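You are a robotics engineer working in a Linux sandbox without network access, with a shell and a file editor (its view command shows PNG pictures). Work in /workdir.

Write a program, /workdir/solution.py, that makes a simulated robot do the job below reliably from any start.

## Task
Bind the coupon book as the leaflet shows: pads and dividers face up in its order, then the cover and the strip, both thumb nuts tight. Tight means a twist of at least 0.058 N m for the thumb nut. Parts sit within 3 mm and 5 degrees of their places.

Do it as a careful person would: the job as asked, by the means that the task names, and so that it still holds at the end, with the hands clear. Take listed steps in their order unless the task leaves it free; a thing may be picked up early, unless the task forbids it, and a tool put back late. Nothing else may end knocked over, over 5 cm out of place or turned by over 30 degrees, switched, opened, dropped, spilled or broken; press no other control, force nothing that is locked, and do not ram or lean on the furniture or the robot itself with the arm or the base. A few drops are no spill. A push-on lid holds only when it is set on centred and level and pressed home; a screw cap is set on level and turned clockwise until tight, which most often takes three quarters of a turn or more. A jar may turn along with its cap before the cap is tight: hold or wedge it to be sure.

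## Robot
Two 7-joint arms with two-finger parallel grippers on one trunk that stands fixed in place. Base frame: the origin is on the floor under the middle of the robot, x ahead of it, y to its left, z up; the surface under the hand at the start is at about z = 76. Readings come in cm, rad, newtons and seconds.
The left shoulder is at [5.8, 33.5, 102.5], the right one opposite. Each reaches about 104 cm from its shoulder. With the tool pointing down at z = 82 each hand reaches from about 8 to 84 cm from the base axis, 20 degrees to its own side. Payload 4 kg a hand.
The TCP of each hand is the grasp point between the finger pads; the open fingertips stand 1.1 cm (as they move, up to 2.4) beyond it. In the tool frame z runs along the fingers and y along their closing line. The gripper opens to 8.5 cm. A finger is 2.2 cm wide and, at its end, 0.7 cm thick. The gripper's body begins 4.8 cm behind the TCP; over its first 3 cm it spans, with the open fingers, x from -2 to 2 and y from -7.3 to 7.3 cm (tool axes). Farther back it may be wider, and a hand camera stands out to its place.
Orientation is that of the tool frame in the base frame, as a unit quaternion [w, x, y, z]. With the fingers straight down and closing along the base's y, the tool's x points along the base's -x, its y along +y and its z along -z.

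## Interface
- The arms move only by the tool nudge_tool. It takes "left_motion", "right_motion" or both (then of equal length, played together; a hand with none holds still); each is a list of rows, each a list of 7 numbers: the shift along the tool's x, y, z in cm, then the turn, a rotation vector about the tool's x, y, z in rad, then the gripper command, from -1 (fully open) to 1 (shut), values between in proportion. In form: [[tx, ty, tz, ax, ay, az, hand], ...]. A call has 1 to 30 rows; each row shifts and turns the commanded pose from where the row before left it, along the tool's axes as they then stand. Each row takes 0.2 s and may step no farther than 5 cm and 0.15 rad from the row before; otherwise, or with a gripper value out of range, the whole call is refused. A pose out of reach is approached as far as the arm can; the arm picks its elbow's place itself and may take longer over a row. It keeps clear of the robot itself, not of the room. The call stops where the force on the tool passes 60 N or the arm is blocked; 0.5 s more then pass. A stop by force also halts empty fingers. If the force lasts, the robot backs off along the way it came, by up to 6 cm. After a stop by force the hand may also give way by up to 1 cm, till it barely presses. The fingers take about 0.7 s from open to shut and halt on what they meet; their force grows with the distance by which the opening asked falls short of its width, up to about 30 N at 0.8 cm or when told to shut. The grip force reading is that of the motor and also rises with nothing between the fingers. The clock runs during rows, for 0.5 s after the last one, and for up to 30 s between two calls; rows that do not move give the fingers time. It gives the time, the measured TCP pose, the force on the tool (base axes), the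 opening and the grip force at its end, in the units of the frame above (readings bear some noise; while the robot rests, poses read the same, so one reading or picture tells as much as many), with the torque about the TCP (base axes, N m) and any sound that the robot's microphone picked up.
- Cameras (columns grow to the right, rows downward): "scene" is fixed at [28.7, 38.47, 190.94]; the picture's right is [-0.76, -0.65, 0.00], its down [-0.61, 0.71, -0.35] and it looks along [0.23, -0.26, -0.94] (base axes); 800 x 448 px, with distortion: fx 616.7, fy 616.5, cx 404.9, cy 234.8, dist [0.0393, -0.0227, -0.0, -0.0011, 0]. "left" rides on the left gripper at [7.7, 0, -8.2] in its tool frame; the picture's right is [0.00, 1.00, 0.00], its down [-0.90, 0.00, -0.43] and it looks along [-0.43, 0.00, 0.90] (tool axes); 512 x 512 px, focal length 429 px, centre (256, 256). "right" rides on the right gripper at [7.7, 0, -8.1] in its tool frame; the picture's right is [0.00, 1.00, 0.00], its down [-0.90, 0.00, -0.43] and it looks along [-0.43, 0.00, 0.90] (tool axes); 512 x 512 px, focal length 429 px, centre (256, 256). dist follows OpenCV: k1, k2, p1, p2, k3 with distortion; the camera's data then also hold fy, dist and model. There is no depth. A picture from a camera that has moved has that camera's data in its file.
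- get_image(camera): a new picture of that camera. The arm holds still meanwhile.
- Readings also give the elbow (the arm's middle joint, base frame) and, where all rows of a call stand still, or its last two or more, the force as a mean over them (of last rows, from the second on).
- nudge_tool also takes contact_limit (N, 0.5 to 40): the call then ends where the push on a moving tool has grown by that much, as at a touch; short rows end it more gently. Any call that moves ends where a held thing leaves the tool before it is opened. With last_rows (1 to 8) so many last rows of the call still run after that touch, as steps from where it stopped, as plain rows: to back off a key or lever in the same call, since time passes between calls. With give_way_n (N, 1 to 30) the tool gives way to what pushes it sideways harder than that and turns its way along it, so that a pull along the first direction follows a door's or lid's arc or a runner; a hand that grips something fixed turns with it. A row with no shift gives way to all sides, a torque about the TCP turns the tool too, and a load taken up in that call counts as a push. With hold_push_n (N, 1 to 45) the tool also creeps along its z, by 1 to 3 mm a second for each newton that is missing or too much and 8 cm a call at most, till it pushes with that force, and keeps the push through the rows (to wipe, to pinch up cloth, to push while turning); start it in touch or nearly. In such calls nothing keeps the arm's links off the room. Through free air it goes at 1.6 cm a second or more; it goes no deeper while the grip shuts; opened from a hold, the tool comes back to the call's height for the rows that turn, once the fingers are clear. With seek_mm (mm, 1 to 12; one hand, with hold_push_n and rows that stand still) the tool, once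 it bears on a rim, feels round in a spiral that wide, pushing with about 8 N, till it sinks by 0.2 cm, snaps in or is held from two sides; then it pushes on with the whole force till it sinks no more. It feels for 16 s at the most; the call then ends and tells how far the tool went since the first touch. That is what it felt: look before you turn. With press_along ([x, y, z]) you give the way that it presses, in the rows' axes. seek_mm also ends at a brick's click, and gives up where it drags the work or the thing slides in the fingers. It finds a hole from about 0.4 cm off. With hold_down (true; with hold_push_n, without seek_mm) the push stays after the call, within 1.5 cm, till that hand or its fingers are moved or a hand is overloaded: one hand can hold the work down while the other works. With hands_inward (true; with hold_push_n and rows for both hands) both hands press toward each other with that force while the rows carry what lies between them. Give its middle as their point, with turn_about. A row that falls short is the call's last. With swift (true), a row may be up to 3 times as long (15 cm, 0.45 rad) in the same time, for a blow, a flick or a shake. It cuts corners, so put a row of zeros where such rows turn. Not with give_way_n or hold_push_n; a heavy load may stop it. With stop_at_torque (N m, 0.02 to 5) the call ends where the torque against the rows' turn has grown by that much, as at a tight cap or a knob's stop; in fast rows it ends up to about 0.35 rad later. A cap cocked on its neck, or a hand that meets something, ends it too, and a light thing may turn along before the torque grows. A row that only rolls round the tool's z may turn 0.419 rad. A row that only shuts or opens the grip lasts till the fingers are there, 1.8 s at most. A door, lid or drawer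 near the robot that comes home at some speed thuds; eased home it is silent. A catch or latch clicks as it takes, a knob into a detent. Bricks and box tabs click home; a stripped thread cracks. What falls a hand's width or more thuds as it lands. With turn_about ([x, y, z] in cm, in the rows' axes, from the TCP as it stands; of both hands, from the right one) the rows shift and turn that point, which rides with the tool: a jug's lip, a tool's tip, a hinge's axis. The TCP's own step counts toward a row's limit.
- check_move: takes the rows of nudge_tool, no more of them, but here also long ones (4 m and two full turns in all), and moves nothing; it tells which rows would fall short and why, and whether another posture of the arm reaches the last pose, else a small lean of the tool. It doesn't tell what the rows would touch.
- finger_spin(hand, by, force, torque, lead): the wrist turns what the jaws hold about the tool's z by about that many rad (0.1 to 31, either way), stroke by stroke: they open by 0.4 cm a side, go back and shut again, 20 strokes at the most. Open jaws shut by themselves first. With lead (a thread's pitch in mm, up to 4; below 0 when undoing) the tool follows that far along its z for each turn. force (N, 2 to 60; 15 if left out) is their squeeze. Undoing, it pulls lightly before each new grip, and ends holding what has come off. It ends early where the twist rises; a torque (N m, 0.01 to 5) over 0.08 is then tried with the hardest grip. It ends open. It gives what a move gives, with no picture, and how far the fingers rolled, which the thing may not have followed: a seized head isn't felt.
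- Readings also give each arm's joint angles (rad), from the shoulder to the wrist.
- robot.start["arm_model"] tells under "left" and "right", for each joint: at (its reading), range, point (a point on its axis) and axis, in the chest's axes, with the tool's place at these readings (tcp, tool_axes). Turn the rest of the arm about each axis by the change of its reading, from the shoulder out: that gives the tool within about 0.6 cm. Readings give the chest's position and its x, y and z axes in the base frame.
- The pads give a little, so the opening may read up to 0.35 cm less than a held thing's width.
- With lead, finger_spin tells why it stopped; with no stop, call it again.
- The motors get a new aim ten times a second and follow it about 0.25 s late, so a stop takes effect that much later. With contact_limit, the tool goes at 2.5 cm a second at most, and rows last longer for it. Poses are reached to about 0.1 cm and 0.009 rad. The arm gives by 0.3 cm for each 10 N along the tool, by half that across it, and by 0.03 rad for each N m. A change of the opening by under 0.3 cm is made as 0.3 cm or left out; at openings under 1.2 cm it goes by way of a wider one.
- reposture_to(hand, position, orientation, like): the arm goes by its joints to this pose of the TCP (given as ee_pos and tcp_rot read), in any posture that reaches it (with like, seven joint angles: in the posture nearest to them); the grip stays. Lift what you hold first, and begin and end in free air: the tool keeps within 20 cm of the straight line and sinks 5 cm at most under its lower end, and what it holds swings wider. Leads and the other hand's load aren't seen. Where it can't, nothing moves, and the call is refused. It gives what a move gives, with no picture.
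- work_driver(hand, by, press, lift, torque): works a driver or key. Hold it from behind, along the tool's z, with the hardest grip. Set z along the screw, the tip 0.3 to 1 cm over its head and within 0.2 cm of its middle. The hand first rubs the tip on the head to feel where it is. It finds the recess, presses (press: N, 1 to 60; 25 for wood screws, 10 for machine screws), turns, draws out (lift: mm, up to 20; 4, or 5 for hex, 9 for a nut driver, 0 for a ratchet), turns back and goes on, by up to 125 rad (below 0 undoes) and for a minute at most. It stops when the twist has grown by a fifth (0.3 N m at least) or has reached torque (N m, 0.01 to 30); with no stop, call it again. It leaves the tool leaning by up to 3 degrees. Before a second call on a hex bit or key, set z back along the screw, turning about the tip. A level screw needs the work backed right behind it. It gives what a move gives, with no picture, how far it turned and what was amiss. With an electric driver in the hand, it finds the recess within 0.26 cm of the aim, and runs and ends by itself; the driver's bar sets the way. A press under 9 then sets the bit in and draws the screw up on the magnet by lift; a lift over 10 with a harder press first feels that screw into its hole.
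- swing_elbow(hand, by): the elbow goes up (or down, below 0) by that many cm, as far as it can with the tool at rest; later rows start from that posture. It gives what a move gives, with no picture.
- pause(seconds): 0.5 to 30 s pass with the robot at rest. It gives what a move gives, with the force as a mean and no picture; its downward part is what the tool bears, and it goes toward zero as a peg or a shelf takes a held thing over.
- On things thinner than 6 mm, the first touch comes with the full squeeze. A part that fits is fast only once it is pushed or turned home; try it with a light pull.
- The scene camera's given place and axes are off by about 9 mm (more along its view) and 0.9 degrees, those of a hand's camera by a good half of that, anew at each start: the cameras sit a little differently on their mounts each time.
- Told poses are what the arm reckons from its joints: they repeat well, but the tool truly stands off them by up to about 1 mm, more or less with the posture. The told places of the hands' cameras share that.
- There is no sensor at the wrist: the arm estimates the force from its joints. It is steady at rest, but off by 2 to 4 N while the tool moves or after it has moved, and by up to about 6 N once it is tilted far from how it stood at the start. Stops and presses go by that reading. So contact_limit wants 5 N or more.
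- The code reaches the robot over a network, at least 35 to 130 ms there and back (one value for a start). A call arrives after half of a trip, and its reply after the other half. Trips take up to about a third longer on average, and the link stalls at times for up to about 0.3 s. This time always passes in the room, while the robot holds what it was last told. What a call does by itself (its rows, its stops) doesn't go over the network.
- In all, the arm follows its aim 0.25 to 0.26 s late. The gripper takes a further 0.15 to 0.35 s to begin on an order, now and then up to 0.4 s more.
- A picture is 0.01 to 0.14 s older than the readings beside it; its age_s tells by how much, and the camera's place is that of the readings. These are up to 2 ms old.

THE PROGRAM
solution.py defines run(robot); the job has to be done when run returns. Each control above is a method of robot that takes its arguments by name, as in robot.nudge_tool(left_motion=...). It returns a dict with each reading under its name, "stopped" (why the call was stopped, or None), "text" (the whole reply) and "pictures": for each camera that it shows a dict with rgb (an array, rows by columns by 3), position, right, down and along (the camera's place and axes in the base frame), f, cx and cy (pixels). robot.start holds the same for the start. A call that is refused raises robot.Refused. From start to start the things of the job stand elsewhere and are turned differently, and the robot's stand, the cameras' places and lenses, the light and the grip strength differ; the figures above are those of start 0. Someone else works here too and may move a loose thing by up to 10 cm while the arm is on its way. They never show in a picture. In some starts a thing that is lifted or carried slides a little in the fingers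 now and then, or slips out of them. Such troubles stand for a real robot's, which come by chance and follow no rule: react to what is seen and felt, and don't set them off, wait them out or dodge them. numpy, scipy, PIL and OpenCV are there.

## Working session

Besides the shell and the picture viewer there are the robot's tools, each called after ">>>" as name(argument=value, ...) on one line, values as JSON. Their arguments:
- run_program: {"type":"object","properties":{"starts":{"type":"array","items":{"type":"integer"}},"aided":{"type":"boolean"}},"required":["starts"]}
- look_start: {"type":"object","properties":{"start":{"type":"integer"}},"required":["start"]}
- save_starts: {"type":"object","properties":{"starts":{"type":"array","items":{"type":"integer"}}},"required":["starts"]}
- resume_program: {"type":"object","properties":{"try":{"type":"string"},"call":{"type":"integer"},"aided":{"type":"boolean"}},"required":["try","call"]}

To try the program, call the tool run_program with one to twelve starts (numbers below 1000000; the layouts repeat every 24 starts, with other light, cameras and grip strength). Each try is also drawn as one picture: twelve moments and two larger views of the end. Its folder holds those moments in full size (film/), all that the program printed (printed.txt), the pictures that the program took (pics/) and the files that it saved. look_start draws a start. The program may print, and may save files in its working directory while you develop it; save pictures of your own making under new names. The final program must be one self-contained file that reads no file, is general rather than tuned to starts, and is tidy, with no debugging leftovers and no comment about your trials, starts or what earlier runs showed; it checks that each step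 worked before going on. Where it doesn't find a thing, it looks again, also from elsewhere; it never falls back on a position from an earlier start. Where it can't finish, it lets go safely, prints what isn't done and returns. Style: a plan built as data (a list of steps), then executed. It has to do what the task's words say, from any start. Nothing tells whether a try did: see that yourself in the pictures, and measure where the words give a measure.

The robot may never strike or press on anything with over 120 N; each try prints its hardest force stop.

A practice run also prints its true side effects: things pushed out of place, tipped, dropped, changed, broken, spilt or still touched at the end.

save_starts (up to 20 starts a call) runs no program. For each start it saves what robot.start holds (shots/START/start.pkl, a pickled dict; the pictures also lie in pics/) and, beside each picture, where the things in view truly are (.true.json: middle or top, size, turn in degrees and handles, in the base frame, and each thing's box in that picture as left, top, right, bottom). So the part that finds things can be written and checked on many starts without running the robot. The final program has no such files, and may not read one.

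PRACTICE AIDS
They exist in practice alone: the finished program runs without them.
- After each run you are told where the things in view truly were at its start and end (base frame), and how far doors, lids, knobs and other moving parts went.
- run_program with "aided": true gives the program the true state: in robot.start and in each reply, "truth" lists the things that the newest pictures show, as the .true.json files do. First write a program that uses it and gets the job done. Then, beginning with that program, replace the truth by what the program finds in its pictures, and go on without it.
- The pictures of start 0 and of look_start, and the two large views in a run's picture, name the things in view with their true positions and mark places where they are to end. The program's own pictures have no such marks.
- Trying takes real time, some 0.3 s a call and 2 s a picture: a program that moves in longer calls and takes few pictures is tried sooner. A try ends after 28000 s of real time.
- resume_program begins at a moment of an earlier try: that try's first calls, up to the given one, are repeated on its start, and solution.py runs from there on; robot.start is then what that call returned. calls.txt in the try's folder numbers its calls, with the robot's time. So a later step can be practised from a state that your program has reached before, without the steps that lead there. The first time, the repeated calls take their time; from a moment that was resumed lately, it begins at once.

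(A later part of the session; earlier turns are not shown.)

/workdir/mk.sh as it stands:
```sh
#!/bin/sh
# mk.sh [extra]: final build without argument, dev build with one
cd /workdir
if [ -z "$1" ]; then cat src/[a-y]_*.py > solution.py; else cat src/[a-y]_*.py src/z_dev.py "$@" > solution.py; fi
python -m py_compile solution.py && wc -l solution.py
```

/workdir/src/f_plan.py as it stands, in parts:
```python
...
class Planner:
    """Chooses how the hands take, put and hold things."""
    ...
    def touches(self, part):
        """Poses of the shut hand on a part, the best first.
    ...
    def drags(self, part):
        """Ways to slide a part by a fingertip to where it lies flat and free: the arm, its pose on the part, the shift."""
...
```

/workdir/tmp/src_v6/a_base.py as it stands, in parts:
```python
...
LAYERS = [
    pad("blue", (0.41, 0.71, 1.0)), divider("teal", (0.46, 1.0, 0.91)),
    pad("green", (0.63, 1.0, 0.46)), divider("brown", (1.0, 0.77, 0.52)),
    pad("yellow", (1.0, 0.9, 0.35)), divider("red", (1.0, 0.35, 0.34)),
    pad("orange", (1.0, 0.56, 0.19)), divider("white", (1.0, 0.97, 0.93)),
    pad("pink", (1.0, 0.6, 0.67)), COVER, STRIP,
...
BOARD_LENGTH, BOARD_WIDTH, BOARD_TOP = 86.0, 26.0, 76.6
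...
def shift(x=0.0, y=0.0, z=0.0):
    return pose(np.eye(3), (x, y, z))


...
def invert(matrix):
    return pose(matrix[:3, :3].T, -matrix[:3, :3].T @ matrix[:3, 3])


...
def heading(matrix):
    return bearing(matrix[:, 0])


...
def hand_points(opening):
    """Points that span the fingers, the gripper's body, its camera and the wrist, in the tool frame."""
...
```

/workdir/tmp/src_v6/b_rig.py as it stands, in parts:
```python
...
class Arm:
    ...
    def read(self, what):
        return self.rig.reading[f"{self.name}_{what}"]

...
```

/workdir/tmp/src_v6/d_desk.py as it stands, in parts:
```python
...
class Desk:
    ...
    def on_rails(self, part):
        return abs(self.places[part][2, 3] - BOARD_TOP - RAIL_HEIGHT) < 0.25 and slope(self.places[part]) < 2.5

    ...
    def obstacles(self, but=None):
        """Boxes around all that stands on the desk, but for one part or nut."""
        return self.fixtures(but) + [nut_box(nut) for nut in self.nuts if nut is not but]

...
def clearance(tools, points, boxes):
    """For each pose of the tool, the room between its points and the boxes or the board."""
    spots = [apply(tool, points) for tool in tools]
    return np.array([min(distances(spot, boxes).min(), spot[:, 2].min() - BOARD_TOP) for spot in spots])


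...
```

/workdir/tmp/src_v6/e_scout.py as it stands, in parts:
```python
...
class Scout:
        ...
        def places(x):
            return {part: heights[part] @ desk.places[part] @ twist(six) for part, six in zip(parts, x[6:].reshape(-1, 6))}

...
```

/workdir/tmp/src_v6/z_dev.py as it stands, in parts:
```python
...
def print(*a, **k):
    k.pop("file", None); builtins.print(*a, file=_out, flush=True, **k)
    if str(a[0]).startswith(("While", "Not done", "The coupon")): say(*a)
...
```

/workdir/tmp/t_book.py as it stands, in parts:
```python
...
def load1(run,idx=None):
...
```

>>> run_program(starts=[121,122,123,126,127,130,131,132,134,135,140,143], aided=false)

```text
start 121: the program ran to its end; ended at 783 s after 410 calls; force stops 0; side effects: none; picture: runs/035_start121/film.png
truly, at the start (base frame, cm): blue coupon pad middle [48.1, -8.5, 77.7], turned -135.0 degrees; teal tab divider middle [73.1, 16.6, 77.5], turned -135.0 degrees; green coupon pad middle [91.4, 22.5, 77.7], turned -135.0 degrees; brown tab divider middle [42.1, -26.7, 77.5], turned -135.0 degrees; yellow coupon pad middle [36.4, -20.1, 77.7], turned -135.0 degrees; red tab divider middle [78.6, 34.4, 77.5], turned -135.0 degrees; orange coupon pad middle [67.4, 23.1, 77.7], turned -135.0 degrees; white tab divider middle [53.8, -15.1, 77.5], turned -135.0 degrees; pink coupon pad middle [85.2, 28.7, 77.7], turned -135.0 degrees; floral front cover middle [41.9, -2.3, 77.5], turned -135.0 degrees; binding strip middle [79.7, 10.8, 77.5], turned -135.0 degrees; thumb nut middle [60.7, 16.8, 77.2], turned -7.0 degrees; thumb nut middle [68.4, -3.2, 77.2], turned 56.0 degrees; box lid middle [50.2, -37.5, 85.7], turned -135.0 degrees; gift box middle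 [50.2, -37.5, 80.8], turned -135.0 degrees; grey work board middle [60.5, 4.6, 76.7], turned -135.0 degrees
truly, at the end (base frame, cm): blue coupon pad middle [64.3, 1.3, 77.2], turned -139.0 degrees; teal tab divider middle [63.8, 0.9, 77.6], turned -138.0 degrees; green coupon pad middle [64.2, 1.3, 77.9], turned -138.0 degrees; brown tab divider middle [63.8, 0.9, 78.3], turned -138.0 degrees; yellow coupon pad middle [64.3, 1.3, 78.7], turned -138.0 degrees; red tab divider middle [63.9, 0.9, 79.1], turned -138.0 degrees; orange coupon pad middle [64.3, 1.3, 79.5], turned -138.0 degrees; white tab divider middle [63.9, 0.9, 79.8], turned -138.0 degrees; pink coupon pad middle [64.3, 1.3, 80.2], turned -138.0 degrees; floral front cover middle [64.3, 1.3, 80.6], turned -138.0 degrees; binding strip middle [65.5, 0.0, 80.9], turned -138.0 degrees; thumb nut middle [62.5, -2.7, 81.7], turned -101.0 degrees; thumb nut middle [68.5, 2.6, 81.7], turned 105.0 degrees; box lid middle [50.2, -37.5, 85.7], turned -135.0 degrees; gift box middle [50.2, -37.5, 80.8], turned -135.0 degrees
truly, parts that move: top right drawer cabinet drawer slides from 0 (shut) to 315 (open) mm: 0 at the start, 0 to 0 on the way, 0 at the end; lemon print bag clip lever turns from 0 (shut) to 20 (open) degrees: -0 at the start, -0 to -0 on the way, -0 at the end
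The coupon book is bound.

start 122: the program ran to its end; ended at 822 s after 433 calls; force stops 0; side effects: none; picture: runs/035_start122/film.png
truly, at the start (base frame, cm): blue coupon pad middle [48.1, -1.4, 77.7], turned -135.0 degrees; teal tab divider middle [73.1, 23.6, 77.5], turned -135.0 degrees; green coupon pad middle [91.4, 29.6, 77.7], turned -135.0 degrees; brown tab divider middle [42.1, -19.7, 77.5], turned -135.0 degrees; yellow coupon pad middle [36.4, -13.1, 77.7], turned -135.0 degrees; red tab divider middle [78.6, 41.4, 77.5], turned -135.0 degrees; orange coupon pad middle [67.4, 30.2, 77.7], turned -135.0 degrees; white tab divider middle [53.8, -8.0, 77.5], turned -135.0 degrees; pink coupon pad middle [85.2, 35.7, 77.7], turned -135.0 degrees; floral front cover middle [41.9, 4.7, 77.5], turned -135.0 degrees; binding strip middle [79.7, 17.9, 77.5], turned -135.0 degrees; thumb nut middle [47.7, 10.7, 77.2], turned -47.0 degrees; thumb nut middle [66.8, 2.2, 77.2], turned -15.0 degrees; box lid middle [50.2, -30.4, 85.7], turned -135.0 degrees; gift box middle [50.2, -30.4, 80.8], turned -135.0 degrees; grey work board middle [60.5, 11.7, 76.7], turned -135.0 degrees
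truly, at the end (base frame, cm): blue coupon pad middle [64.6, 7.8, 77.2], turned -138.0 degrees; teal tab divider middle [64.1, 7.4, 77.6], turned -137.0 degrees; green coupon pad middle [64.5, 7.8, 77.9], turned -138.0 degrees; brown tab divider middle [64.1, 7.4, 78.3], turned -137.0 degrees; yellow coupon pad middle [64.5, 7.8, 78.7], turned -138.0 degrees; red tab divider middle [64.1, 7.4, 79.1], turned -138.0 degrees; orange coupon pad middle [64.6, 7.8, 79.5], turned -138.0 degrees; white tab divider middle [64.2, 7.4, 79.8], turned -138.0 degrees; pink coupon pad middle [64.6, 7.8, 80.2], turned -138.0 degrees; floral front cover middle [64.6, 7.8, 80.6], turned -138.0 degrees; binding strip middle [65.8, 6.5, 80.9], turned -138.0 degrees; thumb nut middle [62.8, 3.7, 81.7], turned -126.0 degrees; thumb nut middle [68.7, 9.2, 81.7], turned -55.0 degrees; box lid middle [50.2, -30.4, 85.7], turned -135.0 degrees; gift box middle [50.2, -30.4, 80.8], turned -135.0 degrees
truly, parts that move: lemon print bag clip lever turns from 0 (shut) to 20 (open) degrees: -0 at the start, -0 to -0 on the way, -0 at the end; top right drawer cabinet drawer slides from 0 (shut) to 315 (open) mm: 0 at the start, 0 to 0 on the way, 0 at the end
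The coupon book is bound.

start 123: the program ran to its end; ended at 910 s after 480 calls; force stops 0; side effects: none; picture: runs/035_start123/film.png
truly, at the start (base frame, cm): blue coupon pad middle [48.1, -8.5, 77.7], turned -135.0 degrees; teal tab divider middle [73.1, 16.5, 77.5], turned -135.0 degrees; green coupon pad middle [91.4, 22.5, 77.7], turned -135.0 degrees; brown tab divider middle [42.1, -26.7, 77.5], turned -135.0 degrees; yellow coupon pad middle [36.4, -20.2, 77.7], turned -135.0 degrees; red tab divider middle [78.6, 34.4, 77.5], turned -135.0 degrees; orange coupon pad middle [67.4, 23.1, 77.7], turned -135.0 degrees; white tab divider middle [53.8, -15.1, 77.5], turned -135.0 degrees; pink coupon pad middle [85.2, 28.6, 77.7], turned -135.0 degrees; floral front cover middle [41.9, -2.3, 77.5], turned -135.0 degrees; binding strip middle [79.7, 10.8, 77.5], turned -135.0 degrees; thumb nut middle [61.7, 12.4, 77.2], turned 44.0 degrees; thumb nut middle [53.8, 0.6, 77.2], turned 36.0 degrees; box lid middle [50.2, -37.5, 85.7], turned -135.0 degrees; gift box middle [50.2, -37.5, 80.8], turned -135.0 degrees; grey work board middle [60.5, 4.6, 76.7], turned -135.0 degrees
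truly, at the end (base frame, cm): blue coupon pad middle [64.5, 0.7, 77.2], turned -139.0 degrees; teal tab divider middle [64.0, 0.3, 77.6], turned -139.0 degrees; green coupon pad middle [64.5, 0.6, 77.9], turned -139.0 degrees; brown tab divider middle [64.1, 0.3, 78.3], turned -140.0 degrees; yellow coupon pad middle [64.5, 0.7, 78.7], turned -139.0 degrees; red tab divider middle [64.0, 0.3, 79.1], turned -139.0 degrees; orange coupon pad middle [64.5, 0.7, 79.5], turned -139.0 degrees; white tab divider middle [64.0, 0.3, 79.8], turned -139.0 degrees; pink coupon pad middle [64.5, 0.6, 80.2], turned -139.0 degrees; floral front cover middle [64.6, 0.7, 80.6], turned -140.0 degrees; binding strip middle [65.7, -0.7, 80.9], turned -140.0 degrees; thumb nut middle [68.7, 1.9, 81.7], turned 74.0 degrees; thumb nut middle [62.7, -3.3, 81.7], turned -8.0 degrees; box lid middle [50.2, -37.5, 85.7], turned -135.0 degrees; gift box middle [50.2, -37.5, 80.8], turned -135.0 degrees
truly, parts that move: top right drawer cabinet drawer slides from 0 (shut) to 315 (open) mm: 0 at the start, 0 to 0 on the way, 0 at the end; lemon print bag clip lever turns from 0 (shut) to 20 (open) degrees: -0 at the start, -0 to -0 on the way, -0 at the end; grey floral bag clip lever turns from 0 (shut) to 20 (open) degrees: -0 at the start, -0 to -0 on the way, -0 at the end
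While laying the binding strip on the posts: the binding strip is not where it was.
While laying the binding strip on the posts: the binding strip is not where it was.
While setting on the left thumb nut: the fingers missed the thumb nut.
The coupon book is bound.

start 126: the program ran to its end; ended at 824 s after 440 calls; force stops 0; side effects: none; picture: runs/035_start126/film.png
truly, at the start (base frame, cm): blue coupon pad middle [40.0, 23.0, 77.7], turned -90.0 degrees; teal tab divider middle [40.0, 58.4, 77.5], turned -90.0 degrees; green coupon pad middle [48.7, 75.5, 77.7], turned -90.0 degrees; brown tab divider middle [48.7, 5.9, 77.5], turned -90.0 degrees; yellow coupon pad middle [40.0, 6.5, 77.7], turned -90.0 degrees; red tab divider middle [31.3, 74.9, 77.5], turned -90.0 degrees; orange coupon pad middle [31.3, 59.0, 77.7], turned -90.0 degrees; white tab divider middle [48.7, 22.4, 77.5], turned -90.0 degrees; pink coupon pad middle [40.0, 75.5, 77.7], turned -90.0 degrees; floral front cover middle [31.3, 23.0, 77.5], turned -90.0 degrees; binding strip middle [48.7, 59.0, 77.5], turned -90.0 degrees; thumb nut middle [49.9, 33.1, 77.2], turned 167.0 degrees; thumb nut middle [28.7, 10.6, 77.2], turned 101.0 degrees; box lid middle [62.0, 4.0, 85.7], turned -90.0 degrees; gift box middle [62.0, 4.0, 80.8], turned -90.0 degrees
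truly, at the end (base frame, cm): blue coupon pad middle [45.7, 41.4, 77.2], turned -99.0 degrees; teal tab divider middle [45.6, 40.8, 77.6], turned -99.0 degrees; green coupon pad middle [45.7, 41.4, 77.9], turned -99.0 degrees; brown tab divider middle [45.6, 40.8, 78.3], turned -100.0 degrees; yellow coupon pad middle [45.7, 41.5, 78.7], turned -99.0 degrees; red tab divider middle [45.5, 40.9, 79.1], turned -99.0 degrees; orange coupon pad middle [45.7, 41.4, 79.5], turned -99.0 degrees; white tab divider middle [45.6, 40.8, 79.8], turned -99.0 degrees; pink coupon pad middle [45.7, 41.4, 80.2], turned -99.0 degrees; floral front cover middle [45.7, 41.5, 80.6], turned -99.0 degrees; binding strip middle [47.5, 41.2, 80.9], turned -99.0 degrees; thumb nut middle [48.1, 45.1, 81.7], turned -100.0 degrees; thumb nut middle [46.8, 37.2, 81.7], turned 61.0 degrees; grey work board middle [39.5, 41.1, 76.7], turned -90.0 degrees; back cover middle [45.7, 41.4, 79.3], turned -99.0 degrees
truly, parts that move: top right drawer cabinet drawer slides from 0 (shut) to 315 (open) mm: 0 at the start, 0 to 0 on the way, 0 at the end; lemon print bag clip lever turns from 0 (shut) to 20 (open) degrees: -0 at the start, -0 to -0 on the way, -0 at the end
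The coupon book is bound.

start 127: the program ran to its end; ended at 845 s after 429 calls; force stops 0; side effects: none; picture: runs/035_start127/film.png
truly, at the start (base frame, cm): blue coupon pad middle [48.1, -8.5, 77.7], turned -135.0 degrees; teal tab divider middle [73.1, 16.6, 77.5], turned -135.0 degrees; green coupon pad middle [91.4, 22.5, 77.7], turned -135.0 degrees; brown tab divider middle [42.1, -26.7, 77.5], turned -135.0 degrees; yellow coupon pad middle [36.4, -20.1, 77.7], turned -135.0 degrees; red tab divider middle [78.6, 34.4, 77.5], turned -135.0 degrees; orange coupon pad middle [67.4, 23.1, 77.7], turned -135.0 degrees; white tab divider middle [53.8, -15.1, 77.5], turned -135.0 degrees; pink coupon pad middle [85.2, 28.7, 77.7], turned -135.0 degrees; floral front cover middle [41.9, -2.3, 77.5], turned -135.0 degrees; binding strip middle [79.7, 10.8, 77.5], turned -135.0 degrees; thumb nut middle [56.1, 15.6, 77.2], turned -66.0 degrees; thumb nut middle [54.2, 4.1, 77.2], turned 95.0 degrees; box lid middle [50.2, -37.5, 85.7], turned -135.0 degrees; gift box middle [50.2, -37.5, 80.8], turned -135.0 degrees; blue card offcut middle [62.9, -30.4, 76.0], turned -73.0 degrees
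truly, at the end (base frame, cm): blue coupon pad middle [64.5, 1.6, 77.2], turned -139.0 degrees; teal tab divider middle [64.0, 1.2, 77.6], turned -139.0 degrees; green coupon pad middle [64.4, 1.6, 77.9], turned -138.0 degrees; brown tab divider middle [64.0, 1.2, 78.3], turned -138.0 degrees; yellow coupon pad middle [64.4, 1.6, 78.7], turned -138.0 degrees; red tab divider middle [64.0, 1.2, 79.1], turned -138.0 degrees; orange coupon pad middle [64.4, 1.6, 79.5], turned -138.0 degrees; white tab divider middle [64.0, 1.2, 79.8], turned -138.0 degrees; pink coupon pad middle [64.4, 1.6, 80.2], turned -138.0 degrees; floral front cover middle [64.5, 1.6, 80.6], turned -138.0 degrees; binding strip middle [65.6, 0.3, 80.9], turned -139.0 degrees; thumb nut middle [62.6, -2.4, 81.7], turned -148.0 degrees; thumb nut middle [68.6, 2.9, 81.7], turned 113.0 degrees; box lid middle [50.2, -37.5, 85.7], turned -135.0 degrees; gift box middle [50.2, -37.5, 80.8], turned -135.0 degrees
truly, parts that move: top right drawer cabinet drawer slides from 0 (shut) to 315 (open) mm: 0 at the start, 0 to 0 on the way, 0 at the end; lemon print bag clip lever turns from 0 (shut) to 20 (open) degrees: -0 at the start, -0 to -0 on the way, -0 at the end
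While laying the binding strip on the posts: the binding strip is not where it was.
The coupon book is bound.

start 130: the program ran to its end; ended at 855 s after 433 calls; force stops 0; side effects: none; picture: runs/035_start130/film.png
truly, at the start (base frame, cm): blue coupon pad middle [48.1, -15.5, 77.7], turned -135.0 degrees; teal tab divider middle [73.1, 9.5, 77.5], turned -135.0 degrees; green coupon pad middle [91.4, 15.4, 77.7], turned -135.0 degrees; brown tab divider middle [42.2, -33.8, 77.5], turned -135.0 degrees; yellow coupon pad middle [36.4, -27.2, 77.7], turned -135.0 degrees; red tab divider middle [78.6, 27.3, 77.5], turned -135.0 degrees; orange coupon pad middle [67.4, 16.1, 77.7], turned -135.0 degrees; white tab divider middle [53.8, -22.1, 77.5], turned -135.0 degrees; pink coupon pad middle [85.2, 21.6, 77.7], turned -135.0 degrees; floral front cover middle [41.9, -9.4, 77.5], turned -135.0 degrees; binding strip middle [79.7, 3.8, 77.5], turned -135.0 degrees; thumb nut middle [69.5, -8.1, 77.2], turned -32.0 degrees; thumb nut middle [61.6, 0.4, 77.2], turned -111.0 degrees; box lid middle [50.2, -44.5, 85.7], turned -135.0 degrees; gift box middle [50.2, -44.5, 80.8], turned -135.0 degrees; blue card offcut middle [62.9, -37.5, 76.0], turned -73.0 degrees
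truly, at the end (base frame, cm): blue coupon pad middle [64.5, -6.4, 77.2], turned -140.0 degrees; teal tab divider middle [64.0, -6.8, 77.6], turned -140.0 degrees; green coupon pad middle [64.5, -6.5, 77.9], turned -140.0 degrees; brown tab divider middle [64.1, -6.8, 78.3], turned -140.0 degrees; yellow coupon pad middle [64.5, -6.5, 78.7], turned -140.0 degrees; red tab divider middle [64.0, -6.8, 79.1], turned -140.0 degrees; orange coupon pad middle [64.5, -6.4, 79.5], turned -140.0 degrees; white tab divider middle [64.1, -6.8, 79.8], turned -140.0 degrees; pink coupon pad middle [64.5, -6.4, 80.2], turned -140.0 degrees; floral front cover middle [64.5, -6.4, 80.6], turned -140.0 degrees; binding strip middle [65.7, -7.8, 80.9], turned -140.0 degrees; thumb nut middle [68.7, -5.2, 81.7], turned -57.0 degrees; thumb nut middle [62.6, -10.4, 81.7], turned 139.0 degrees; box lid middle [50.2, -44.5, 85.7], turned -135.0 degrees; gift box middle [50.2, -44.5, 80.8], turned -135.0 degrees
truly, parts that move: top right drawer cabinet drawer slides from 0 (shut) to 315 (open) mm: 0 at the start, 0 to 0 on the way, 0 at the end; lemon print bag clip lever turns from 0 (shut) to 20 (open) degrees: -0 at the start, -0 to -0 on the way, -0 at the end
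The coupon book is bound.

start 131: the program ran to its end; ended at 862 s after 480 calls; force stops 0; side effects: none; picture: runs/035_start131/film.png
truly, at the start (base frame, cm): blue coupon pad middle [51.6, -4.9, 77.7], turned -135.0 degrees; teal tab divider middle [76.6, 20.1, 77.5], turned -135.0 degrees; green coupon pad middle [94.9, 26.0, 77.7], turned -135.0 degrees; brown tab divider middle [45.7, -23.2, 77.5], turned -135.0 degrees; yellow coupon pad middle [40.0, -16.6, 77.7], turned -135.0 degrees; red tab divider middle [82.2, 37.9, 77.5], turned -135.0 degrees; orange coupon pad middle [70.9, 26.7, 77.7], turned -135.0 degrees; white tab divider middle [57.3, -11.5, 77.5], turned -135.0 degrees; pink coupon pad middle [88.7, 32.2, 77.7], turned -135.0 degrees; floral front cover middle [45.5, 1.2, 77.5], turned -135.0 degrees; binding strip middle [83.2, 14.4, 77.5], turned -135.0 degrees; thumb nut middle [57.4, 18.5, 77.2], turned 47.0 degrees; thumb nut middle [64.6, 9.8, 77.2], turned -172.0 degrees; box lid middle [53.7, -33.9, 85.7], turned -135.0 degrees; gift box middle [53.7, -33.9, 80.8], turned -135.0 degrees; blue card offcut middle [66.4, -26.9, 76.0], turned -73.0 degrees
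truly, at the end (base frame, cm): blue coupon pad middle [68.2, 4.5, 77.2], turned -140.0 degrees; teal tab divider middle [67.7, 4.1, 77.6], turned -140.0 degrees; green coupon pad middle [68.2, 4.4, 77.9], turned -139.0 degrees; brown tab divider middle [67.8, 4.1, 78.3], turned -140.0 degrees; yellow coupon pad middle [68.2, 4.5, 78.7], turned -140.0 degrees; red tab divider middle [67.7, 4.1, 79.1], turned -140.0 degrees; orange coupon pad middle [68.2, 4.5, 79.5], turned -140.0 degrees; white tab divider middle [67.7, 4.1, 79.8], turned -140.0 degrees; pink coupon pad middle [68.2, 4.4, 80.2], turned -140.0 degrees; floral front cover middle [68.3, 4.5, 80.6], turned -140.0 degrees; binding strip middle [69.4, 3.1, 80.9], turned -140.0 degrees; thumb nut middle [66.3, 0.5, 81.7], turned -17.0 degrees; thumb nut middle [72.4, 5.7, 81.7], turned -130.0 degrees; box lid middle [53.7, -33.9, 85.7], turned -135.0 degrees
truly, parts that move: embosser lever turns from -22 (shut) to 2 (open) degrees: -22 at the start, -22 to -22 on the way, -22 at the end; lemon print bag clip lever turns from 0 (shut) to 20 (open) degrees: -0 at the start, -0 to -0 on the way, -0 at the end
The coupon book is bound.

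start 132: the program ran to its end; ended at 871 s after 427 calls; force stops 0; side effects: none; picture: runs/035_start132/film.png
truly, at the start (base frame, cm): blue coupon pad middle [48.1, -1.4, 77.7], turned -135.0 degrees; teal tab divider middle [73.1, 23.6, 77.5], turned -135.0 degrees; green coupon pad middle [91.4, 29.6, 77.7], turned -135.0 degrees; brown tab divider middle [42.1, -19.6, 77.5], turned -135.0 degrees; yellow coupon pad middle [36.4, -13.1, 77.7], turned -135.0 degrees; red tab divider middle [78.6, 41.5, 77.5], turned -135.0 degrees; orange coupon pad middle [67.4, 30.2, 77.7], turned -135.0 degrees; white tab divider middle [53.8, -8.0, 77.5], turned -135.0 degrees; pink coupon pad middle [85.2, 35.7, 77.7], turned -135.0 degrees; floral front cover middle [41.9, 4.7, 77.5], turned -135.0 degrees; binding strip middle [79.7, 17.9, 77.5], turned -135.0 degrees; thumb nut middle [47.7, 12.0, 77.2], turned 144.0 degrees; thumb nut middle [58.1, 1.1, 77.2], turned -151.0 degrees; box lid middle [50.2, -30.4, 85.7], turned -135.0 degrees; gift box middle [50.2, -30.4, 80.8], turned -135.0 degrees; grey work board middle [60.5, 11.7, 76.7], turned -135.0 degrees
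truly, at the end (base frame, cm): blue coupon pad middle [64.5, 8.2, 77.2], turned -140.0 degrees; teal tab divider middle [64.1, 7.9, 77.6], turned -141.0 degrees; green coupon pad middle [64.6, 8.2, 77.9], turned -141.0 degrees; brown tab divider middle [64.2, 7.8, 78.3], turned -141.0 degrees; yellow coupon pad middle [64.6, 8.3, 78.7], turned -141.0 degrees; red tab divider middle [64.1, 7.9, 79.1], turned -141.0 degrees; orange coupon pad middle [64.6, 8.2, 79.5], turned -140.0 degrees; white tab divider middle [64.1, 7.8, 79.8], turned -140.0 degrees; pink coupon pad middle [64.6, 8.2, 80.2], turned -140.0 degrees; floral front cover middle [64.7, 8.2, 80.6], turned -140.0 degrees; binding strip middle [65.8, 6.9, 80.9], turned -140.0 degrees; thumb nut middle [62.7, 4.3, 81.7], turned 92.0 degrees; thumb nut middle [68.8, 9.4, 81.7], turned -71.0 degrees; box lid middle [50.2, -30.4, 85.7], turned -135.0 degrees; gift box middle [50.2, -30.4, 80.8], turned -135.0 degrees
truly, parts that move: top right drawer cabinet drawer slides from 0 (shut) to 315 (open) mm: 0 at the start, 0 to 0 on the way, 0 at the end; lemon print bag clip lever turns from 0 (shut) to 20 (open) degrees: -0 at the start, -0 to -0 on the way, -0 at the end
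While setting on the right thumb nut: the fingers missed the thumb nut.
The coupon book is bound.

start 134: the program ran to its end; ended at 827 s after 435 calls; force stops 0; side effects: none; picture: runs/035_start134/film.png
truly, at the start (base frame, cm): blue coupon pad middle [40.0, 23.0, 77.7], turned -90.0 degrees; teal tab divider middle [40.0, 58.4, 77.5], turned -90.0 degrees; green coupon pad middle [48.7, 75.5, 77.7], turned -90.0 degrees; brown tab divider middle [48.7, 5.9, 77.5], turned -90.0 degrees; yellow coupon pad middle [40.0, 6.5, 77.7], turned -90.0 degrees; red tab divider middle [31.3, 74.9, 77.5], turned -90.0 degrees; orange coupon pad middle [31.3, 59.0, 77.7], turned -90.0 degrees; white tab divider middle [48.7, 22.4, 77.5], turned -90.0 degrees; pink coupon pad middle [40.0, 75.5, 77.7], turned -90.0 degrees; floral front cover middle [31.3, 23.0, 77.5], turned -90.0 degrees; binding strip middle [48.7, 59.0, 77.5], turned -90.0 degrees; thumb nut middle [34.7, 40.9, 77.2], turned 139.0 degrees; thumb nut middle [46.1, 50.9, 77.2], turned 54.0 degrees; box lid middle [62.0, 4.0, 85.7], turned -90.0 degrees; gift box middle [62.0, 4.0, 80.8], turned -90.0 degrees; grey work board middle [39.5, 41.0, 76.7], turned -90.0 degrees
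truly, at the end (base frame, cm): blue coupon pad middle [46.3, 41.2, 77.2], turned -107.0 degrees; teal tab divider middle [46.1, 40.7, 77.6], turned -107.0 degrees; green coupon pad middle [46.2, 41.2, 77.9], turned -107.0 degrees; brown tab divider middle [46.1, 40.7, 78.3], turned -107.0 degrees; yellow coupon pad middle [46.3, 41.2, 78.7], turned -107.0 degrees; red tab divider middle [46.1, 40.7, 79.1], turned -107.0 degrees; orange coupon pad middle [46.2, 41.2, 79.5], turned -107.0 degrees; white tab divider middle [46.1, 40.6, 79.8], turned -107.0 degrees; pink coupon pad middle [46.3, 41.3, 80.2], turned -107.0 degrees; floral front cover middle [46.3, 41.3, 80.6], turned -107.0 degrees; binding strip middle [48.0, 40.7, 80.9], turned -107.0 degrees; thumb nut middle [46.8, 36.9, 81.7], turned 29.0 degrees; thumb nut middle [49.2, 44.5, 81.7], turned 127.0 degrees; grey work board middle [39.5, 41.1, 76.7], turned -90.0 degrees; back cover middle [46.3, 41.2, 79.3], turned -107.0 degrees
truly, parts that move: top right drawer cabinet drawer slides from 0 (shut) to 315 (open) mm: 0 at the start, 0 to 0 on the way, 0 at the end; lemon print bag clip lever turns from 0 (shut) to 20 (open) degrees: -0 at the start, -0 to -0 on the way, -0 at the end
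The coupon book is bound.

start 135: the program ran to its end; ended at 1016 s after 548 calls; force stops 0; side effects: none; picture: runs/035_start135/film.png
truly, at the start (base frame, cm): blue coupon pad middle [51.6, -4.9, 77.7], turned -135.0 degrees; teal tab divider middle [76.6, 20.1, 77.5], turned -135.0 degrees; green coupon pad middle [94.9, 26.0, 77.7], turned -135.0 degrees; brown tab divider middle [45.7, -23.2, 77.5], turned -135.0 degrees; yellow coupon pad middle [40.0, -16.6, 77.7], turned -135.0 degrees; red tab divider middle [82.2, 37.9, 77.5], turned -135.0 degrees; orange coupon pad middle [70.9, 26.7, 77.7], turned -135.0 degrees; white tab divider middle [57.3, -11.5, 77.5], turned -135.0 degrees; pink coupon pad middle [88.7, 32.2, 77.7], turned -135.0 degrees; floral front cover middle [45.5, 1.2, 77.5], turned -135.0 degrees; binding strip middle [83.2, 14.4, 77.5], turned -135.0 degrees; thumb nut middle [58.6, -0.1, 77.2], turned -86.0 degrees; thumb nut middle [63.9, 10.3, 77.2], turned 78.0 degrees; box lid middle [53.7, -33.9, 85.7], turned -135.0 degrees; gift box middle [53.7, -33.9, 80.8], turned -135.0 degrees; blue card offcut middle [66.4, -26.9, 76.0], turned -73.0 degrees
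truly, at the end (base frame, cm): blue coupon pad middle [67.9, 4.3, 77.2], turned -140.0 degrees; teal tab divider middle [67.4, 3.9, 77.6], turned -140.0 degrees; green coupon pad middle [67.9, 4.3, 77.9], turned -140.0 degrees; brown tab divider middle [67.5, 3.9, 78.3], turned -140.0 degrees; yellow coupon pad middle [67.9, 4.3, 78.7], turned -141.0 degrees; red tab divider middle [67.4, 3.9, 79.1], turned -141.0 degrees; orange coupon pad middle [67.9, 4.3, 79.5], turned -140.0 degrees; white tab divider middle [67.5, 3.9, 79.8], turned -140.0 degrees; pink coupon pad middle [67.9, 4.3, 80.2], turned -140.0 degrees; floral front cover middle [67.9, 4.3, 80.6], turned -140.0 degrees; binding strip middle [69.1, 2.9, 80.9], turned -140.0 degrees; thumb nut middle [65.9, 0.3, 81.7], turned -170.0 degrees; thumb nut middle [72.1, 5.5, 81.7], turned 58.0 degrees; box lid middle [53.7, -33.9, 85.7], turned -135.0 degrees
truly, parts that move: top right drawer cabinet drawer slides from 0 (shut) to 315 (open) mm: 0 at the start, 0 to 0 on the way, 0 at the end; lemon print bag clip lever turns from 0 (shut) to 20 (open) degrees: -0 at the start, -0 to -0 on the way, -0 at the end
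While laying the green pad on the posts: the green pad has left the fingers.
While laying the green pad on the posts: the fingers missed the green pad.
While laying the green pad on the posts: the fingers missed the green pad.
While laying the binding strip on the posts: the binding strip won't go on the posts.
While setting on the left thumb nut: the fingers missed the thumb nut.
The coupon book is bound.

start 140: the program ran to its end; ended at 808 s after 410 calls; force stops 0; side effects: none; picture: runs/035_start140/film.png
truly, at the start (base frame, cm): blue coupon pad middle [48.1, -1.4, 77.7], turned -135.0 degrees; teal tab divider middle [73.1, 23.6, 77.5], turned -135.0 degrees; green coupon pad middle [91.4, 29.6, 77.7], turned -135.0 degrees; brown tab divider middle [42.1, -19.6, 77.5], turned -135.0 degrees; yellow coupon pad middle [36.4, -13.1, 77.7], turned -135.0 degrees; red tab divider middle [78.6, 41.5, 77.5], turned -135.0 degrees; orange coupon pad middle [67.4, 30.2, 77.7], turned -135.0 degrees; white tab divider middle [53.8, -8.0, 77.5], turned -135.0 degrees; pink coupon pad middle [85.2, 35.7, 77.7], turned -135.0 degrees; floral front cover middle [41.9, 4.7, 77.5], turned -135.0 degrees; binding strip middle [79.7, 17.9, 77.5], turned -135.0 degrees; thumb nut middle [49.7, 18.6, 77.2], turned 110.0 degrees; thumb nut middle [30.8, -6.1, 77.2], turned 47.0 degrees; box lid middle [50.2, -30.4, 85.7], turned -135.0 degrees; gift box middle [50.2, -30.4, 80.8], turned -135.0 degrees; blue card offcut middle [62.9, -23.3, 76.0], turned -73.0 degrees
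truly, at the end (base frame, cm): blue coupon pad middle [64.5, 8.3, 77.2], turned -137.0 degrees; teal tab divider middle [64.1, 7.9, 77.6], turned -137.0 degrees; green coupon pad middle [64.5, 8.4, 77.9], turned -137.0 degrees; brown tab divider middle [64.1, 7.9, 78.3], turned -137.0 degrees; yellow coupon pad middle [64.5, 8.3, 78.7], turned -137.0 degrees; red tab divider middle [64.1, 8.0, 79.1], turned -137.0 degrees; orange coupon pad middle [64.5, 8.4, 79.5], turned -137.0 degrees; white tab divider middle [64.0, 7.9, 79.8], turned -137.0 degrees; pink coupon pad middle [64.5, 8.3, 80.2], turned -137.0 degrees; floral front cover middle [64.6, 8.4, 80.6], turned -138.0 degrees; binding strip middle [65.8, 7.1, 80.9], turned -138.0 degrees; thumb nut middle [68.7, 9.8, 81.7], turned 112.0 degrees; thumb nut middle [62.8, 4.3, 81.7], turned 4.0 degrees; box lid middle [50.2, -30.4, 85.7], turned -135.0 degrees; gift box middle [50.2, -30.4, 80.8], turned -135.0 degrees
truly, parts that move: embosser lever turns from -22 (shut) to 2 (open) degrees: -22 at the start, -22 to -22 on the way, -22 at the end; top right drawer cabinet drawer slides from 0 (shut) to 315 (open) mm: 0 at the start, 0 to 0 on the way, 0 at the end; lemon print bag clip lever turns from 0 (shut) to 20 (open) degrees: -0 at the start, -0 to -0 on the way, -0 at the end; grey floral bag clip lever turns from 0 (shut) to 20 (open) degrees: -0 at the start, -0 to -0 on the way, -0 at the end
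The coupon book is bound.

start 143: the program ran to its end; ended at 460 s after 207 calls; force stops 0; side effects: none; picture: runs/035_start143/film.png
truly, at the start (base frame, cm): blue coupon pad middle [48.1, -8.5, 77.7], turned -135.0 degrees; teal tab divider middle [73.1, 16.6, 77.5], turned -135.0 degrees; green coupon pad middle [91.4, 22.5, 77.7], turned -135.0 degrees; brown tab divider middle [42.1, -26.7, 77.5], turned -135.0 degrees; yellow coupon pad middle [36.4, -20.1, 77.7], turned -135.0 degrees; red tab divider middle [78.6, 34.4, 77.5], turned -135.0 degrees; orange coupon pad middle [67.4, 23.1, 77.7], turned -135.0 degrees; white tab divider middle [53.8, -15.1, 77.5], turned -135.0 degrees; pink coupon pad middle [85.2, 28.7, 77.7], turned -135.0 degrees; floral front cover middle [41.9, -2.3, 77.5], turned -135.0 degrees; binding strip middle [79.7, 10.8, 77.5], turned -135.0 degrees; thumb nut middle [57.0, 14.4, 77.2], turned 163.0 degrees; thumb nut middle [51.5, 0.6, 77.2], turned -157.0 degrees; box lid middle [50.2, -37.5, 85.7], turned -135.0 degrees; gift box middle [50.2, -37.5, 80.8], turned -135.0 degrees; blue card offcut middle [62.9, -30.4, 76.0], turned -73.0 degrees
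truly, at the end (base frame, cm): blue coupon pad middle [63.9, 1.1, 77.2], turned -134.0 degrees; teal tab divider middle [63.6, 0.7, 77.6], turned -134.0 degrees; green coupon pad middle [64.0, 1.1, 78.0], turned -134.0 degrees; brown tab divider middle [42.7, -29.9, 77.5], turned -127.0 degrees; yellow coupon pad middle [36.4, -20.1, 77.7], turned -135.0 degrees; red tab divider middle [78.6, 34.4, 77.5], turned -135.0 degrees; orange coupon pad middle [67.4, 23.1, 77.7], turned -135.0 degrees; white tab divider middle [53.8, -15.1, 77.5], turned -135.0 degrees; pink coupon pad middle [85.2, 28.7, 77.7], turned -135.0 degrees; floral front cover middle [41.9, -2.3, 77.5], turned -135.0 degrees; binding strip middle [79.7, 10.8, 77.5], turned -135.0 degrees; thumb nut middle [57.0, 14.4, 77.2], turned 163.0 degrees; thumb nut middle [51.5, 0.6, 77.2], turned -157.0 degrees; box lid middle [50.2, -37.5, 85.7], turned -135.0 degrees; gift box middle [50.2, -37.5, 80.9], turned -135.0 degrees
truly, parts that move: top right drawer cabinet drawer slides from 0 (shut) to 315 (open) mm: 0 at the start, 0 to 0 on the way, 0 at the end; lemon print bag clip lever turns from 0 (shut) to 20 (open) degrees: -0 at the start, -0 to -0 on the way, -0 at the end; embosser lever turns from -22 (shut) to 2 (open) degrees: -22 at the start, -22 to -22 on the way, -22 at the end
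While laying the brown divider on the posts: the fingers missed the brown divider.
While laying the brown divider on the posts: the fingers missed the brown divider.
While laying the brown divider on the posts: neither hand can get at the brown divider.
While laying the brown divider on the posts: neither hand can get at the brown divider.
While laying the brown divider on the posts: neither hand can get at the brown divider.
While laying the brown divider on the posts: neither hand can get at the brown divider.
While laying the brown divider on the posts: neither hand can get at the brown divider.
While laying the brown divider on the posts: neither hand can get at the brown divider.
While laying the brown divider on the posts: neither hand can get at the brown divider.
While laying the brown divider on the posts: neither hand can get at the brown divider.
While laying the brown divider on the posts: neither hand can get at the brown divider.
While laying the brown divider on the posts: neither hand can get at the brown divider.
Not done: laying the brown divider on the posts; laying the yellow pad on the posts; laying the red divider on the posts; laying the orange pad on the posts; laying the white divider on the posts; laying the pink pad on the posts; laying the front cover on the posts; laying the binding strip on the posts; setting on the left thumb nut; setting on the right thumb nut; tightening the left thumb nut; tightening the right thumb nut.
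```

```bash
cd /workdir; ./mk.sh; grep -v "book True\|in hand\|change \[" runs/035_start143/dev.txt | sed -n '/== laying the brown/,$p' | cut -c1-190 | head -70; grep -h "bears\|Not sure" runs/035_*/dev.txt | cut -c1-100 | tr '\n' ' '
```

```text
2258 solution.py
== laying the brown divider on the posts t 201.7
   grasp left x0.7 s180 t0 r5 o0.70
   [pic 28 pick t209.0]
   spot ('0.96 sight 1.00', array([ 0.05, -0.06, -0.01]), 'discord 0.07', '')
While laying the brown divider on the posts: the fingers missed the brown divider.
   [pic 29 glances t228.4]
   [pic 30 glances t232.1]
   recognise brown divider True (array([ 43.09, -26.88,  77.4 ]), '')
   book False support 0.00 sight 0.00 moved [0. 0.] 0.00 
   grasp left x-4.5 s-1 t24 r5 o0.70
   [pic 31 pick t259.2]
   spot ('0.99 sight 0.83', array([ 0.04, -0.06,  0.04]), 'discord 0.16', '')
While laying the brown divider on the posts: the fingers missed the brown divider.
   [pic 32 glances t280.7]
   [pic 33 glances t284.6]
   recognise brown divider True (array([ 43.09, -29.49,  77.4 ]), '')
   book False support 0.00 sight 0.00 moved [0. 0.] 0.00 
While laying the brown divider on the posts: neither hand can get at the brown divider.
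   [pic 34 glances t298.5]
   [pic 35 glances t302.4]
   recognise brown divider True (array([ 43.09, -29.47,  77.4 ]), '')
   book False support 0.00 sight 0.00 moved [0. 0.] 0.00 
While laying the brown divider on the posts: neither hand can get at the brown divider.
   [pic 36 glances t315.1]
   [pic 37 glances t318.9]
   recognise brown divider True (array([ 43.09, -29.46,  77.4 ]), '')
   book False support 0.00 sight 0.00 moved [0. 0.] 0.00 
While laying the brown divider on the posts: neither hand can get at the brown divider.
   [pic 38 glances t331.0]
   [pic 39 glances t334.8]
   recognise brown divider True (array([ 43.1 , -29.49,  77.4 ]), '')
   book False support 0.00 sight 0.00 moved [0. 0.] 0.00 
While laying the brown divider on the posts: neither hand can get at the brown divider.
   [pic 40 glances t348.5]
   [pic 41 glances t352.4]
   recognise brown divider True (array([ 43.11, -29.5 ,  77.4 ]), '')
   book False support 0.00 sight 0.00 moved [0. 0.] 0.00 
While laying the brown divider on the posts: neither hand can get at the brown divider.
   [pic 42 glances t366.3]
   [pic 43 glances t370.0]
   recognise brown divider True (array([ 43.06, -29.51,  77.4 ]), '')
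   book False support 0.00 sight 0.00 moved [0. 0.] 0.00 
While laying the brown divider on the posts: neither hand can get at the brown divider.
   [pic 44 glances t385.5]
   [pic 45 glances t389.2]
   recognise brown divider True (array([ 43.14, -29.5 ,  77.66]), '')
   book False support 0.00 sight 0.00 moved [0. 0.] 0.00 
While laying the brown divider on the posts: neither hand can get at the brown divider.
   [pic 46 glances t405.4]
   [pic 47 glances t409.2]
   recognise brown divider True (array([ 43.07, -29.5 ,  77.4 ]), '')
   book False support 0.00 sight 0.00 moved [0. 0.] 0.00 
While laying the brown divider on the posts: neither hand can get at the brown divider.
   [pic 48 glances t423.4]
   [pic 49 glances t427.1]
   recognise brown divider True (array([ 43.14, -29.46,  77.7 ]), '')
   book False support 0.00 sight 0.00 moved [0. 0.] 0.00 
While laying the brown divider on the posts: neither hand can get at the brown divider.
   [pic 50 glances t443.5]
   [pic 51 glances t447.2]
   recognise brown divider True (array([ 43.09, -29.49,  77.4 ]), '')
   book False support 0.00 sight 0.00 moved [0. 0.] 0.00 
While laying the brown divider on the posts: neither hand can get at the brown divider.
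   real 655 s
Not done: laying the brown divider on the posts; laying the yellow pad on the posts; laying the red divider on the posts; laying the orange pad on the posts; laying the white divider on the 
The left thumb nut bears a twist of about 0.15 N m. The right thumb nut bears a twist of about 0.12 N m. The left thumb nut bears a twist of about 0.11 N m. The right thumb nut bears a twist of about 0.13 N m. The left thumb nut bears a twist of about 0.16 N m. The right thumb nut bears a twist of about 0.11 N m. The left thumb nut bears a twist of about 0.12 N m. The right thumb nut bears a twist of about 0.13 N m. The left thumb nut bears a twist of about 0.11 N m. The right thumb nut bears a twist of about 0.13 N m. The left thumb nut bears a twist of about 0.07 N m. The right thumb nut bears a twist of about 0.15 N m. The left thumb nut bears a twist of about 0.08 N m. The right thumb nut bears a twist of about 0.07 N m. The left thumb nut bears a twist of about 0.13 N m. The right thumb nut bears a twist of about 0.11 N m. The left thumb nut bears a twist of about 0.09 N m. The right thumb nut bears a twist of about 0.11 N m. The left thumb nut bears a twist of about 0.11 N m. The right thumb nut bears a twist of about 0.15 N m. The left thumb nut bears a twist of about 0.10 N m. The right thumb nut bears a twist of about 0.11 N m. 
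```

View /workdir/runs/035_start143/film.png

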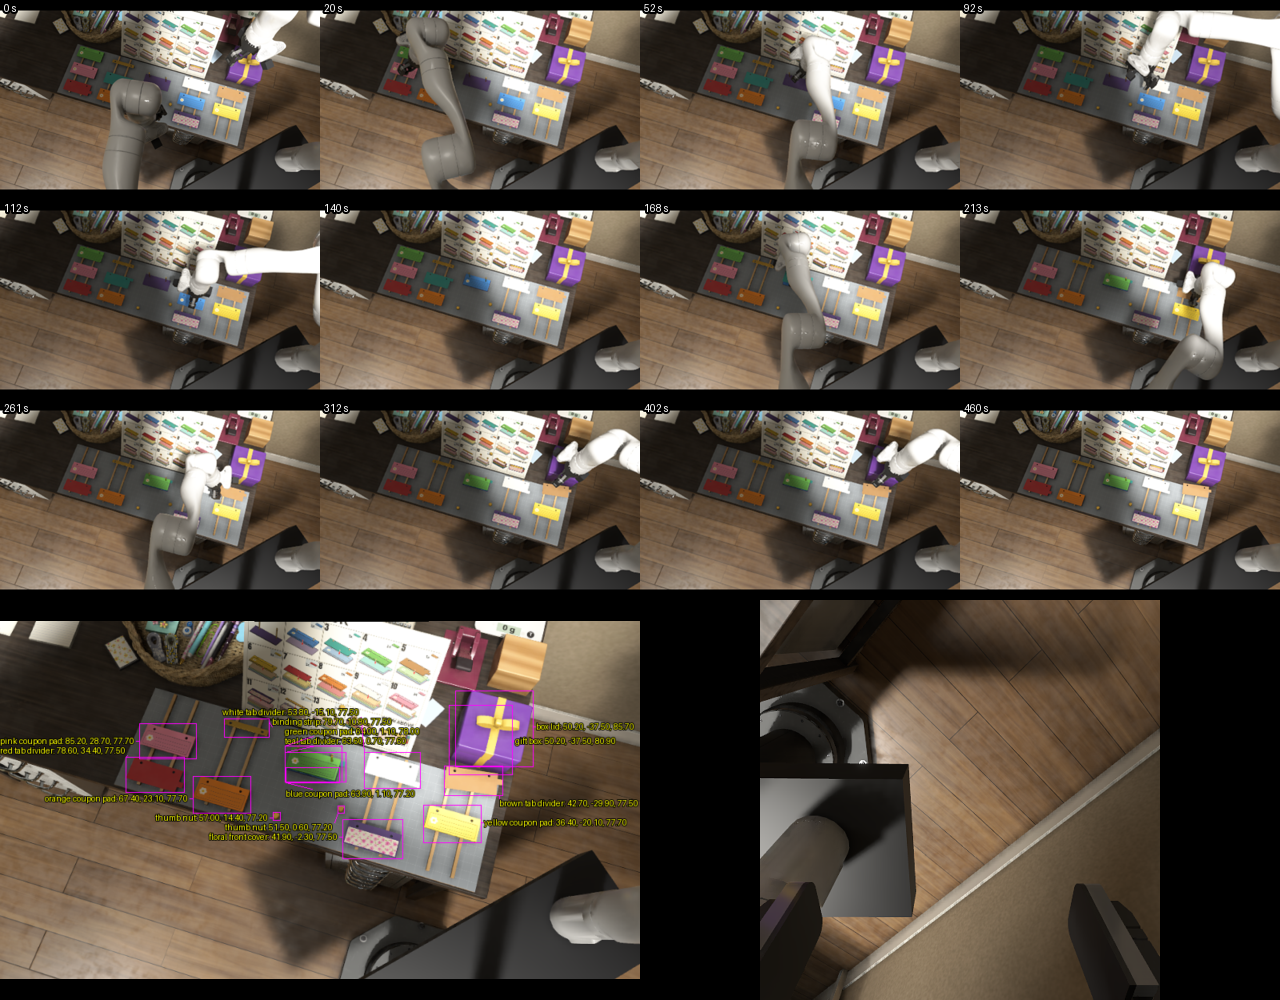

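```bash
cd /workdir; python - <<'E'
import re,glob,collections
c=collections.defaultdict(lambda:[0,0])
for f in glob.glob('runs/03[1345]_*/dev.txt'):
    step=g=None
    for l in open(f):
        if l.startswith('=='): step=l
        m=re.match(r'\s+grasp (\w+) x(\S+) s(\S+) t(\S+) r(\S+) o(\S+)',l)
        if m: g=m.groups()
        elif g and ('divider' in step or 'cover' in step or 'brown' in l) and (l.startswith('   grip') or 'fingers missed' in l):
            c[('brown' if 'brown' in step+l else 'other',abs(int(g[4])),abs(int(g[3])),g[5])][int('missed' in l)]+=1; g=None
        elif l.startswith('   grip'): g=None
for k in sorted(c):
    if k[1] or k[0]=='brown' or c[k][1]: print(k,c[k])
E
cat > tmp/t_143.py <<'E'
__name__='x'; exec(open('/workdir/tmp/t_book.py').read())
d,rig,get=load1('035_start143')
for i in (28,31,33,35):
    v,desk,S=get(i)
    for a in rig.arms: a.calibrated=True
    part=LAYERS[3]
    if part not in desk.places: print(i,'none'); continue
    P=Planner(rig,desk); placed=desk.places[part]; print(i,(invert(desk.board)@placed)[:3,3],'%.0f'%heading(invert(desk.board)@placed), 'rails',desk.on_rails(part))
    t=time.time(); print('  drags',[(a.name,(invert(desk.board)@T)[:3,3],desk.board[:3,:3].T@w) for a,T,w in islice(P.drags(part),3)],time.time()-t)
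    print('  touches',sum(clearance([T,shift(z=2)@T,shift(z=8)@T],hand_points(0),desk.obstacles(but=part)).min()>0.1 for c,T in P.touches(part)))
print(BOARD_WIDTH, [ (invert(desk.board)@r)[:3,3] if hasattr(r,'shape') else r for r in desk.rails][:2])
E
timeout 100 python tmp/t_143.py; sed -n '/def fixtures/,/def seat/p' src/d_desk.py | head -60
```

```text
('brown', 0, 0, '0.30') [1, 0]
('brown', 0, 24, '0.15') [1, 0]
('brown', 2, 35, '0.70') [1, 0]
('brown', 4, 45, '0.70') [1, 0]
('brown', 5, 0, '0.70') [30, 5]
('brown', 5, 12, '0.70') [5, 0]
('brown', 5, 24, '0.58') [0, 1]
('brown', 5, 24, '0.70') [5, 1]
('brown', 7, 12, '0.91') [1, 0]
('other', 0, 24, '0.15') [0, 1]
('other', 0, 45, '0.00') [0, 1]
('other', 0, 45, '0.04') [0, 1]
('other', 3, 24, '0.48') [1, 0]
28 [34.36  9.24  0.78] -0 rails True
  drags [('left', array([34.36,  9.28,  3.57]), array([-11.59,  -3.11,  -0.  ])), ('right', array([34.36,  9.67,  3.67]), array([-11.59,  -3.11,  -0.  ]))] 0.1664900779724121
  touches 29
31 [34.41 10.04  0.78] 0 rails True
  drags [('right', array([34.41, 10.04,  3.47]), array([-11.59,  -3.11,  -0.  ])), ('left', array([34.42,  8.69,  3.47]), array([-11.59,  -3.11,  -0.  ]))] 0.14319205284118652
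  touches 6
33 [34.45  9.98  0.82] 0 rails True
  drags [('right', array([34.45, 10.41,  3.71]), array([-11.59,  -3.11,  -0.  ])), ('left', array([34.45, 10.02,  3.61]), array([-11.59,  -3.11,  -0.  ]))] 0.17069458961486816
  touches 29
35 [36.26 11.89  0.78] 8 rails True
  drags [] 0.01899576187133789
  touches 2
26.0 [array([15.35,  0.  ,  0.  ]), array([20.55,  0.  ,  0.  ])]
    def fixtures(self, but=None):
        """Boxes around all that stands on the desk, but for one part and the loose nuts."""
        rail = np.array([RAIL_WIDTH, BOARD_WIDTH, 0]) / 2
        return (self.backdrop() + (self.book_boxes() if BACK in self.places else [])
                + [box(frame, -rail, rail + RAIL_HEIGHT * UP) for frame in self.rails]
                + [part_box(part, placed) for part, placed in self.places.items() if part is not BACK and part is not but])

    def obstacles(self, but=None):
        """Boxes around all that stands on the desk, but for one part or nut."""
        return self.fixtures(but) + [nut_box(nut) for nut in self.nuts if nut is not but]

    def nuts_in_way(self, part, way):
        """The loose nuts that a part would push along if it slid so far."""
        boxes = [part_box(part, shift(*share * way) @ self.places[part]) for share in np.linspace(0, 1, 12)]
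        return [nut for nut in self.nuts if distances(apply(nut, NUT_POINTS), boxes).min() < 0.5]


# ---------------------------------------------------------------- moving about

def clearance(tools, points, boxes):
    """For each pose of the tool, the room between its points and the boxes or the board."""
    spots = [apply(tool, points) for tool in tools]
    return np.array([min(distances(spot, boxes).min(), spot[:, 2].min() - BOARD_TOP) for spot in spots])


class Pilot:
    """Takes the hands through free air."""

    def __init__(self, rig, desk):
        self.rig, self.desk = rig, desk

    def route(self, arm, goal, lift, stride):
        """A way to the goal that rises by lift first and comes down at the end."""
        start, change = arm.aim, arm.yaw_change(goal)
        if not lift:
            return [arm.within_reach(tool) for tool in between(start, goal, change, stride, 7)[:-1]] + [goal]
        height = min(max(start[2, 3], goal[2, 3]), min(start[2, 3], goal[2, 3]) + 8) + lift
        rises = [max(height - end[2, 3], 0) for end in (start, goal)]
        away = -0.2 * self.desk.board[:3, 1] if self.desk.board is not None else 0
        top, over = (shift(*rise * (UP + away)) @ end for rise, end in zip(rises, (start, goal)))
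        tools = (between(start, top, None, stride, 7) + [top] + between(top, over, change, stride, 7) + [over]
                 + between(over, goal, None, stride, 7))
        return [arm.within_reach(tool) for tool in tools[:-1]] + [goal]

    def is_clear(self, arm, tools, opening):
        if self.desk.board is None:
            return True
        points = np.vstack([hand_points(opening), hand_points(arm.read("width")), arm.load])
        tools, other = [arm.aim] + tools, self.rig.other(arm)
        room = clearance(tools, points, self.desk.obstacles() + hand_boxes(other.tool, other.read("width")))
        travelled = np.cumsum([0] + [gap(a, b)[0] for a, b in zip(tools, tools[1:])])
        needed = np.minimum(room[0] + 0.15 * travelled, room[-1] + 0.15 * (travelled[-1] - travelled))
        return (room >= np.minimum(needed - 0.25, 1.2)).all()

    def travel(self, arm, goal, opening):
        """Follows the lowest clear route that the arm can; tells whether there was one."""
        for lift in (0, 3, 7, 13):
            tools = self.route(arm, goal, lift, 3.0 if len(arm.load) else 4.0)
            if self.is_clear(arm, self.route(arm, goal, lift, 1.5), opening) and arm.can_follow(tools):
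                if arm.follow(tools, opening):
```

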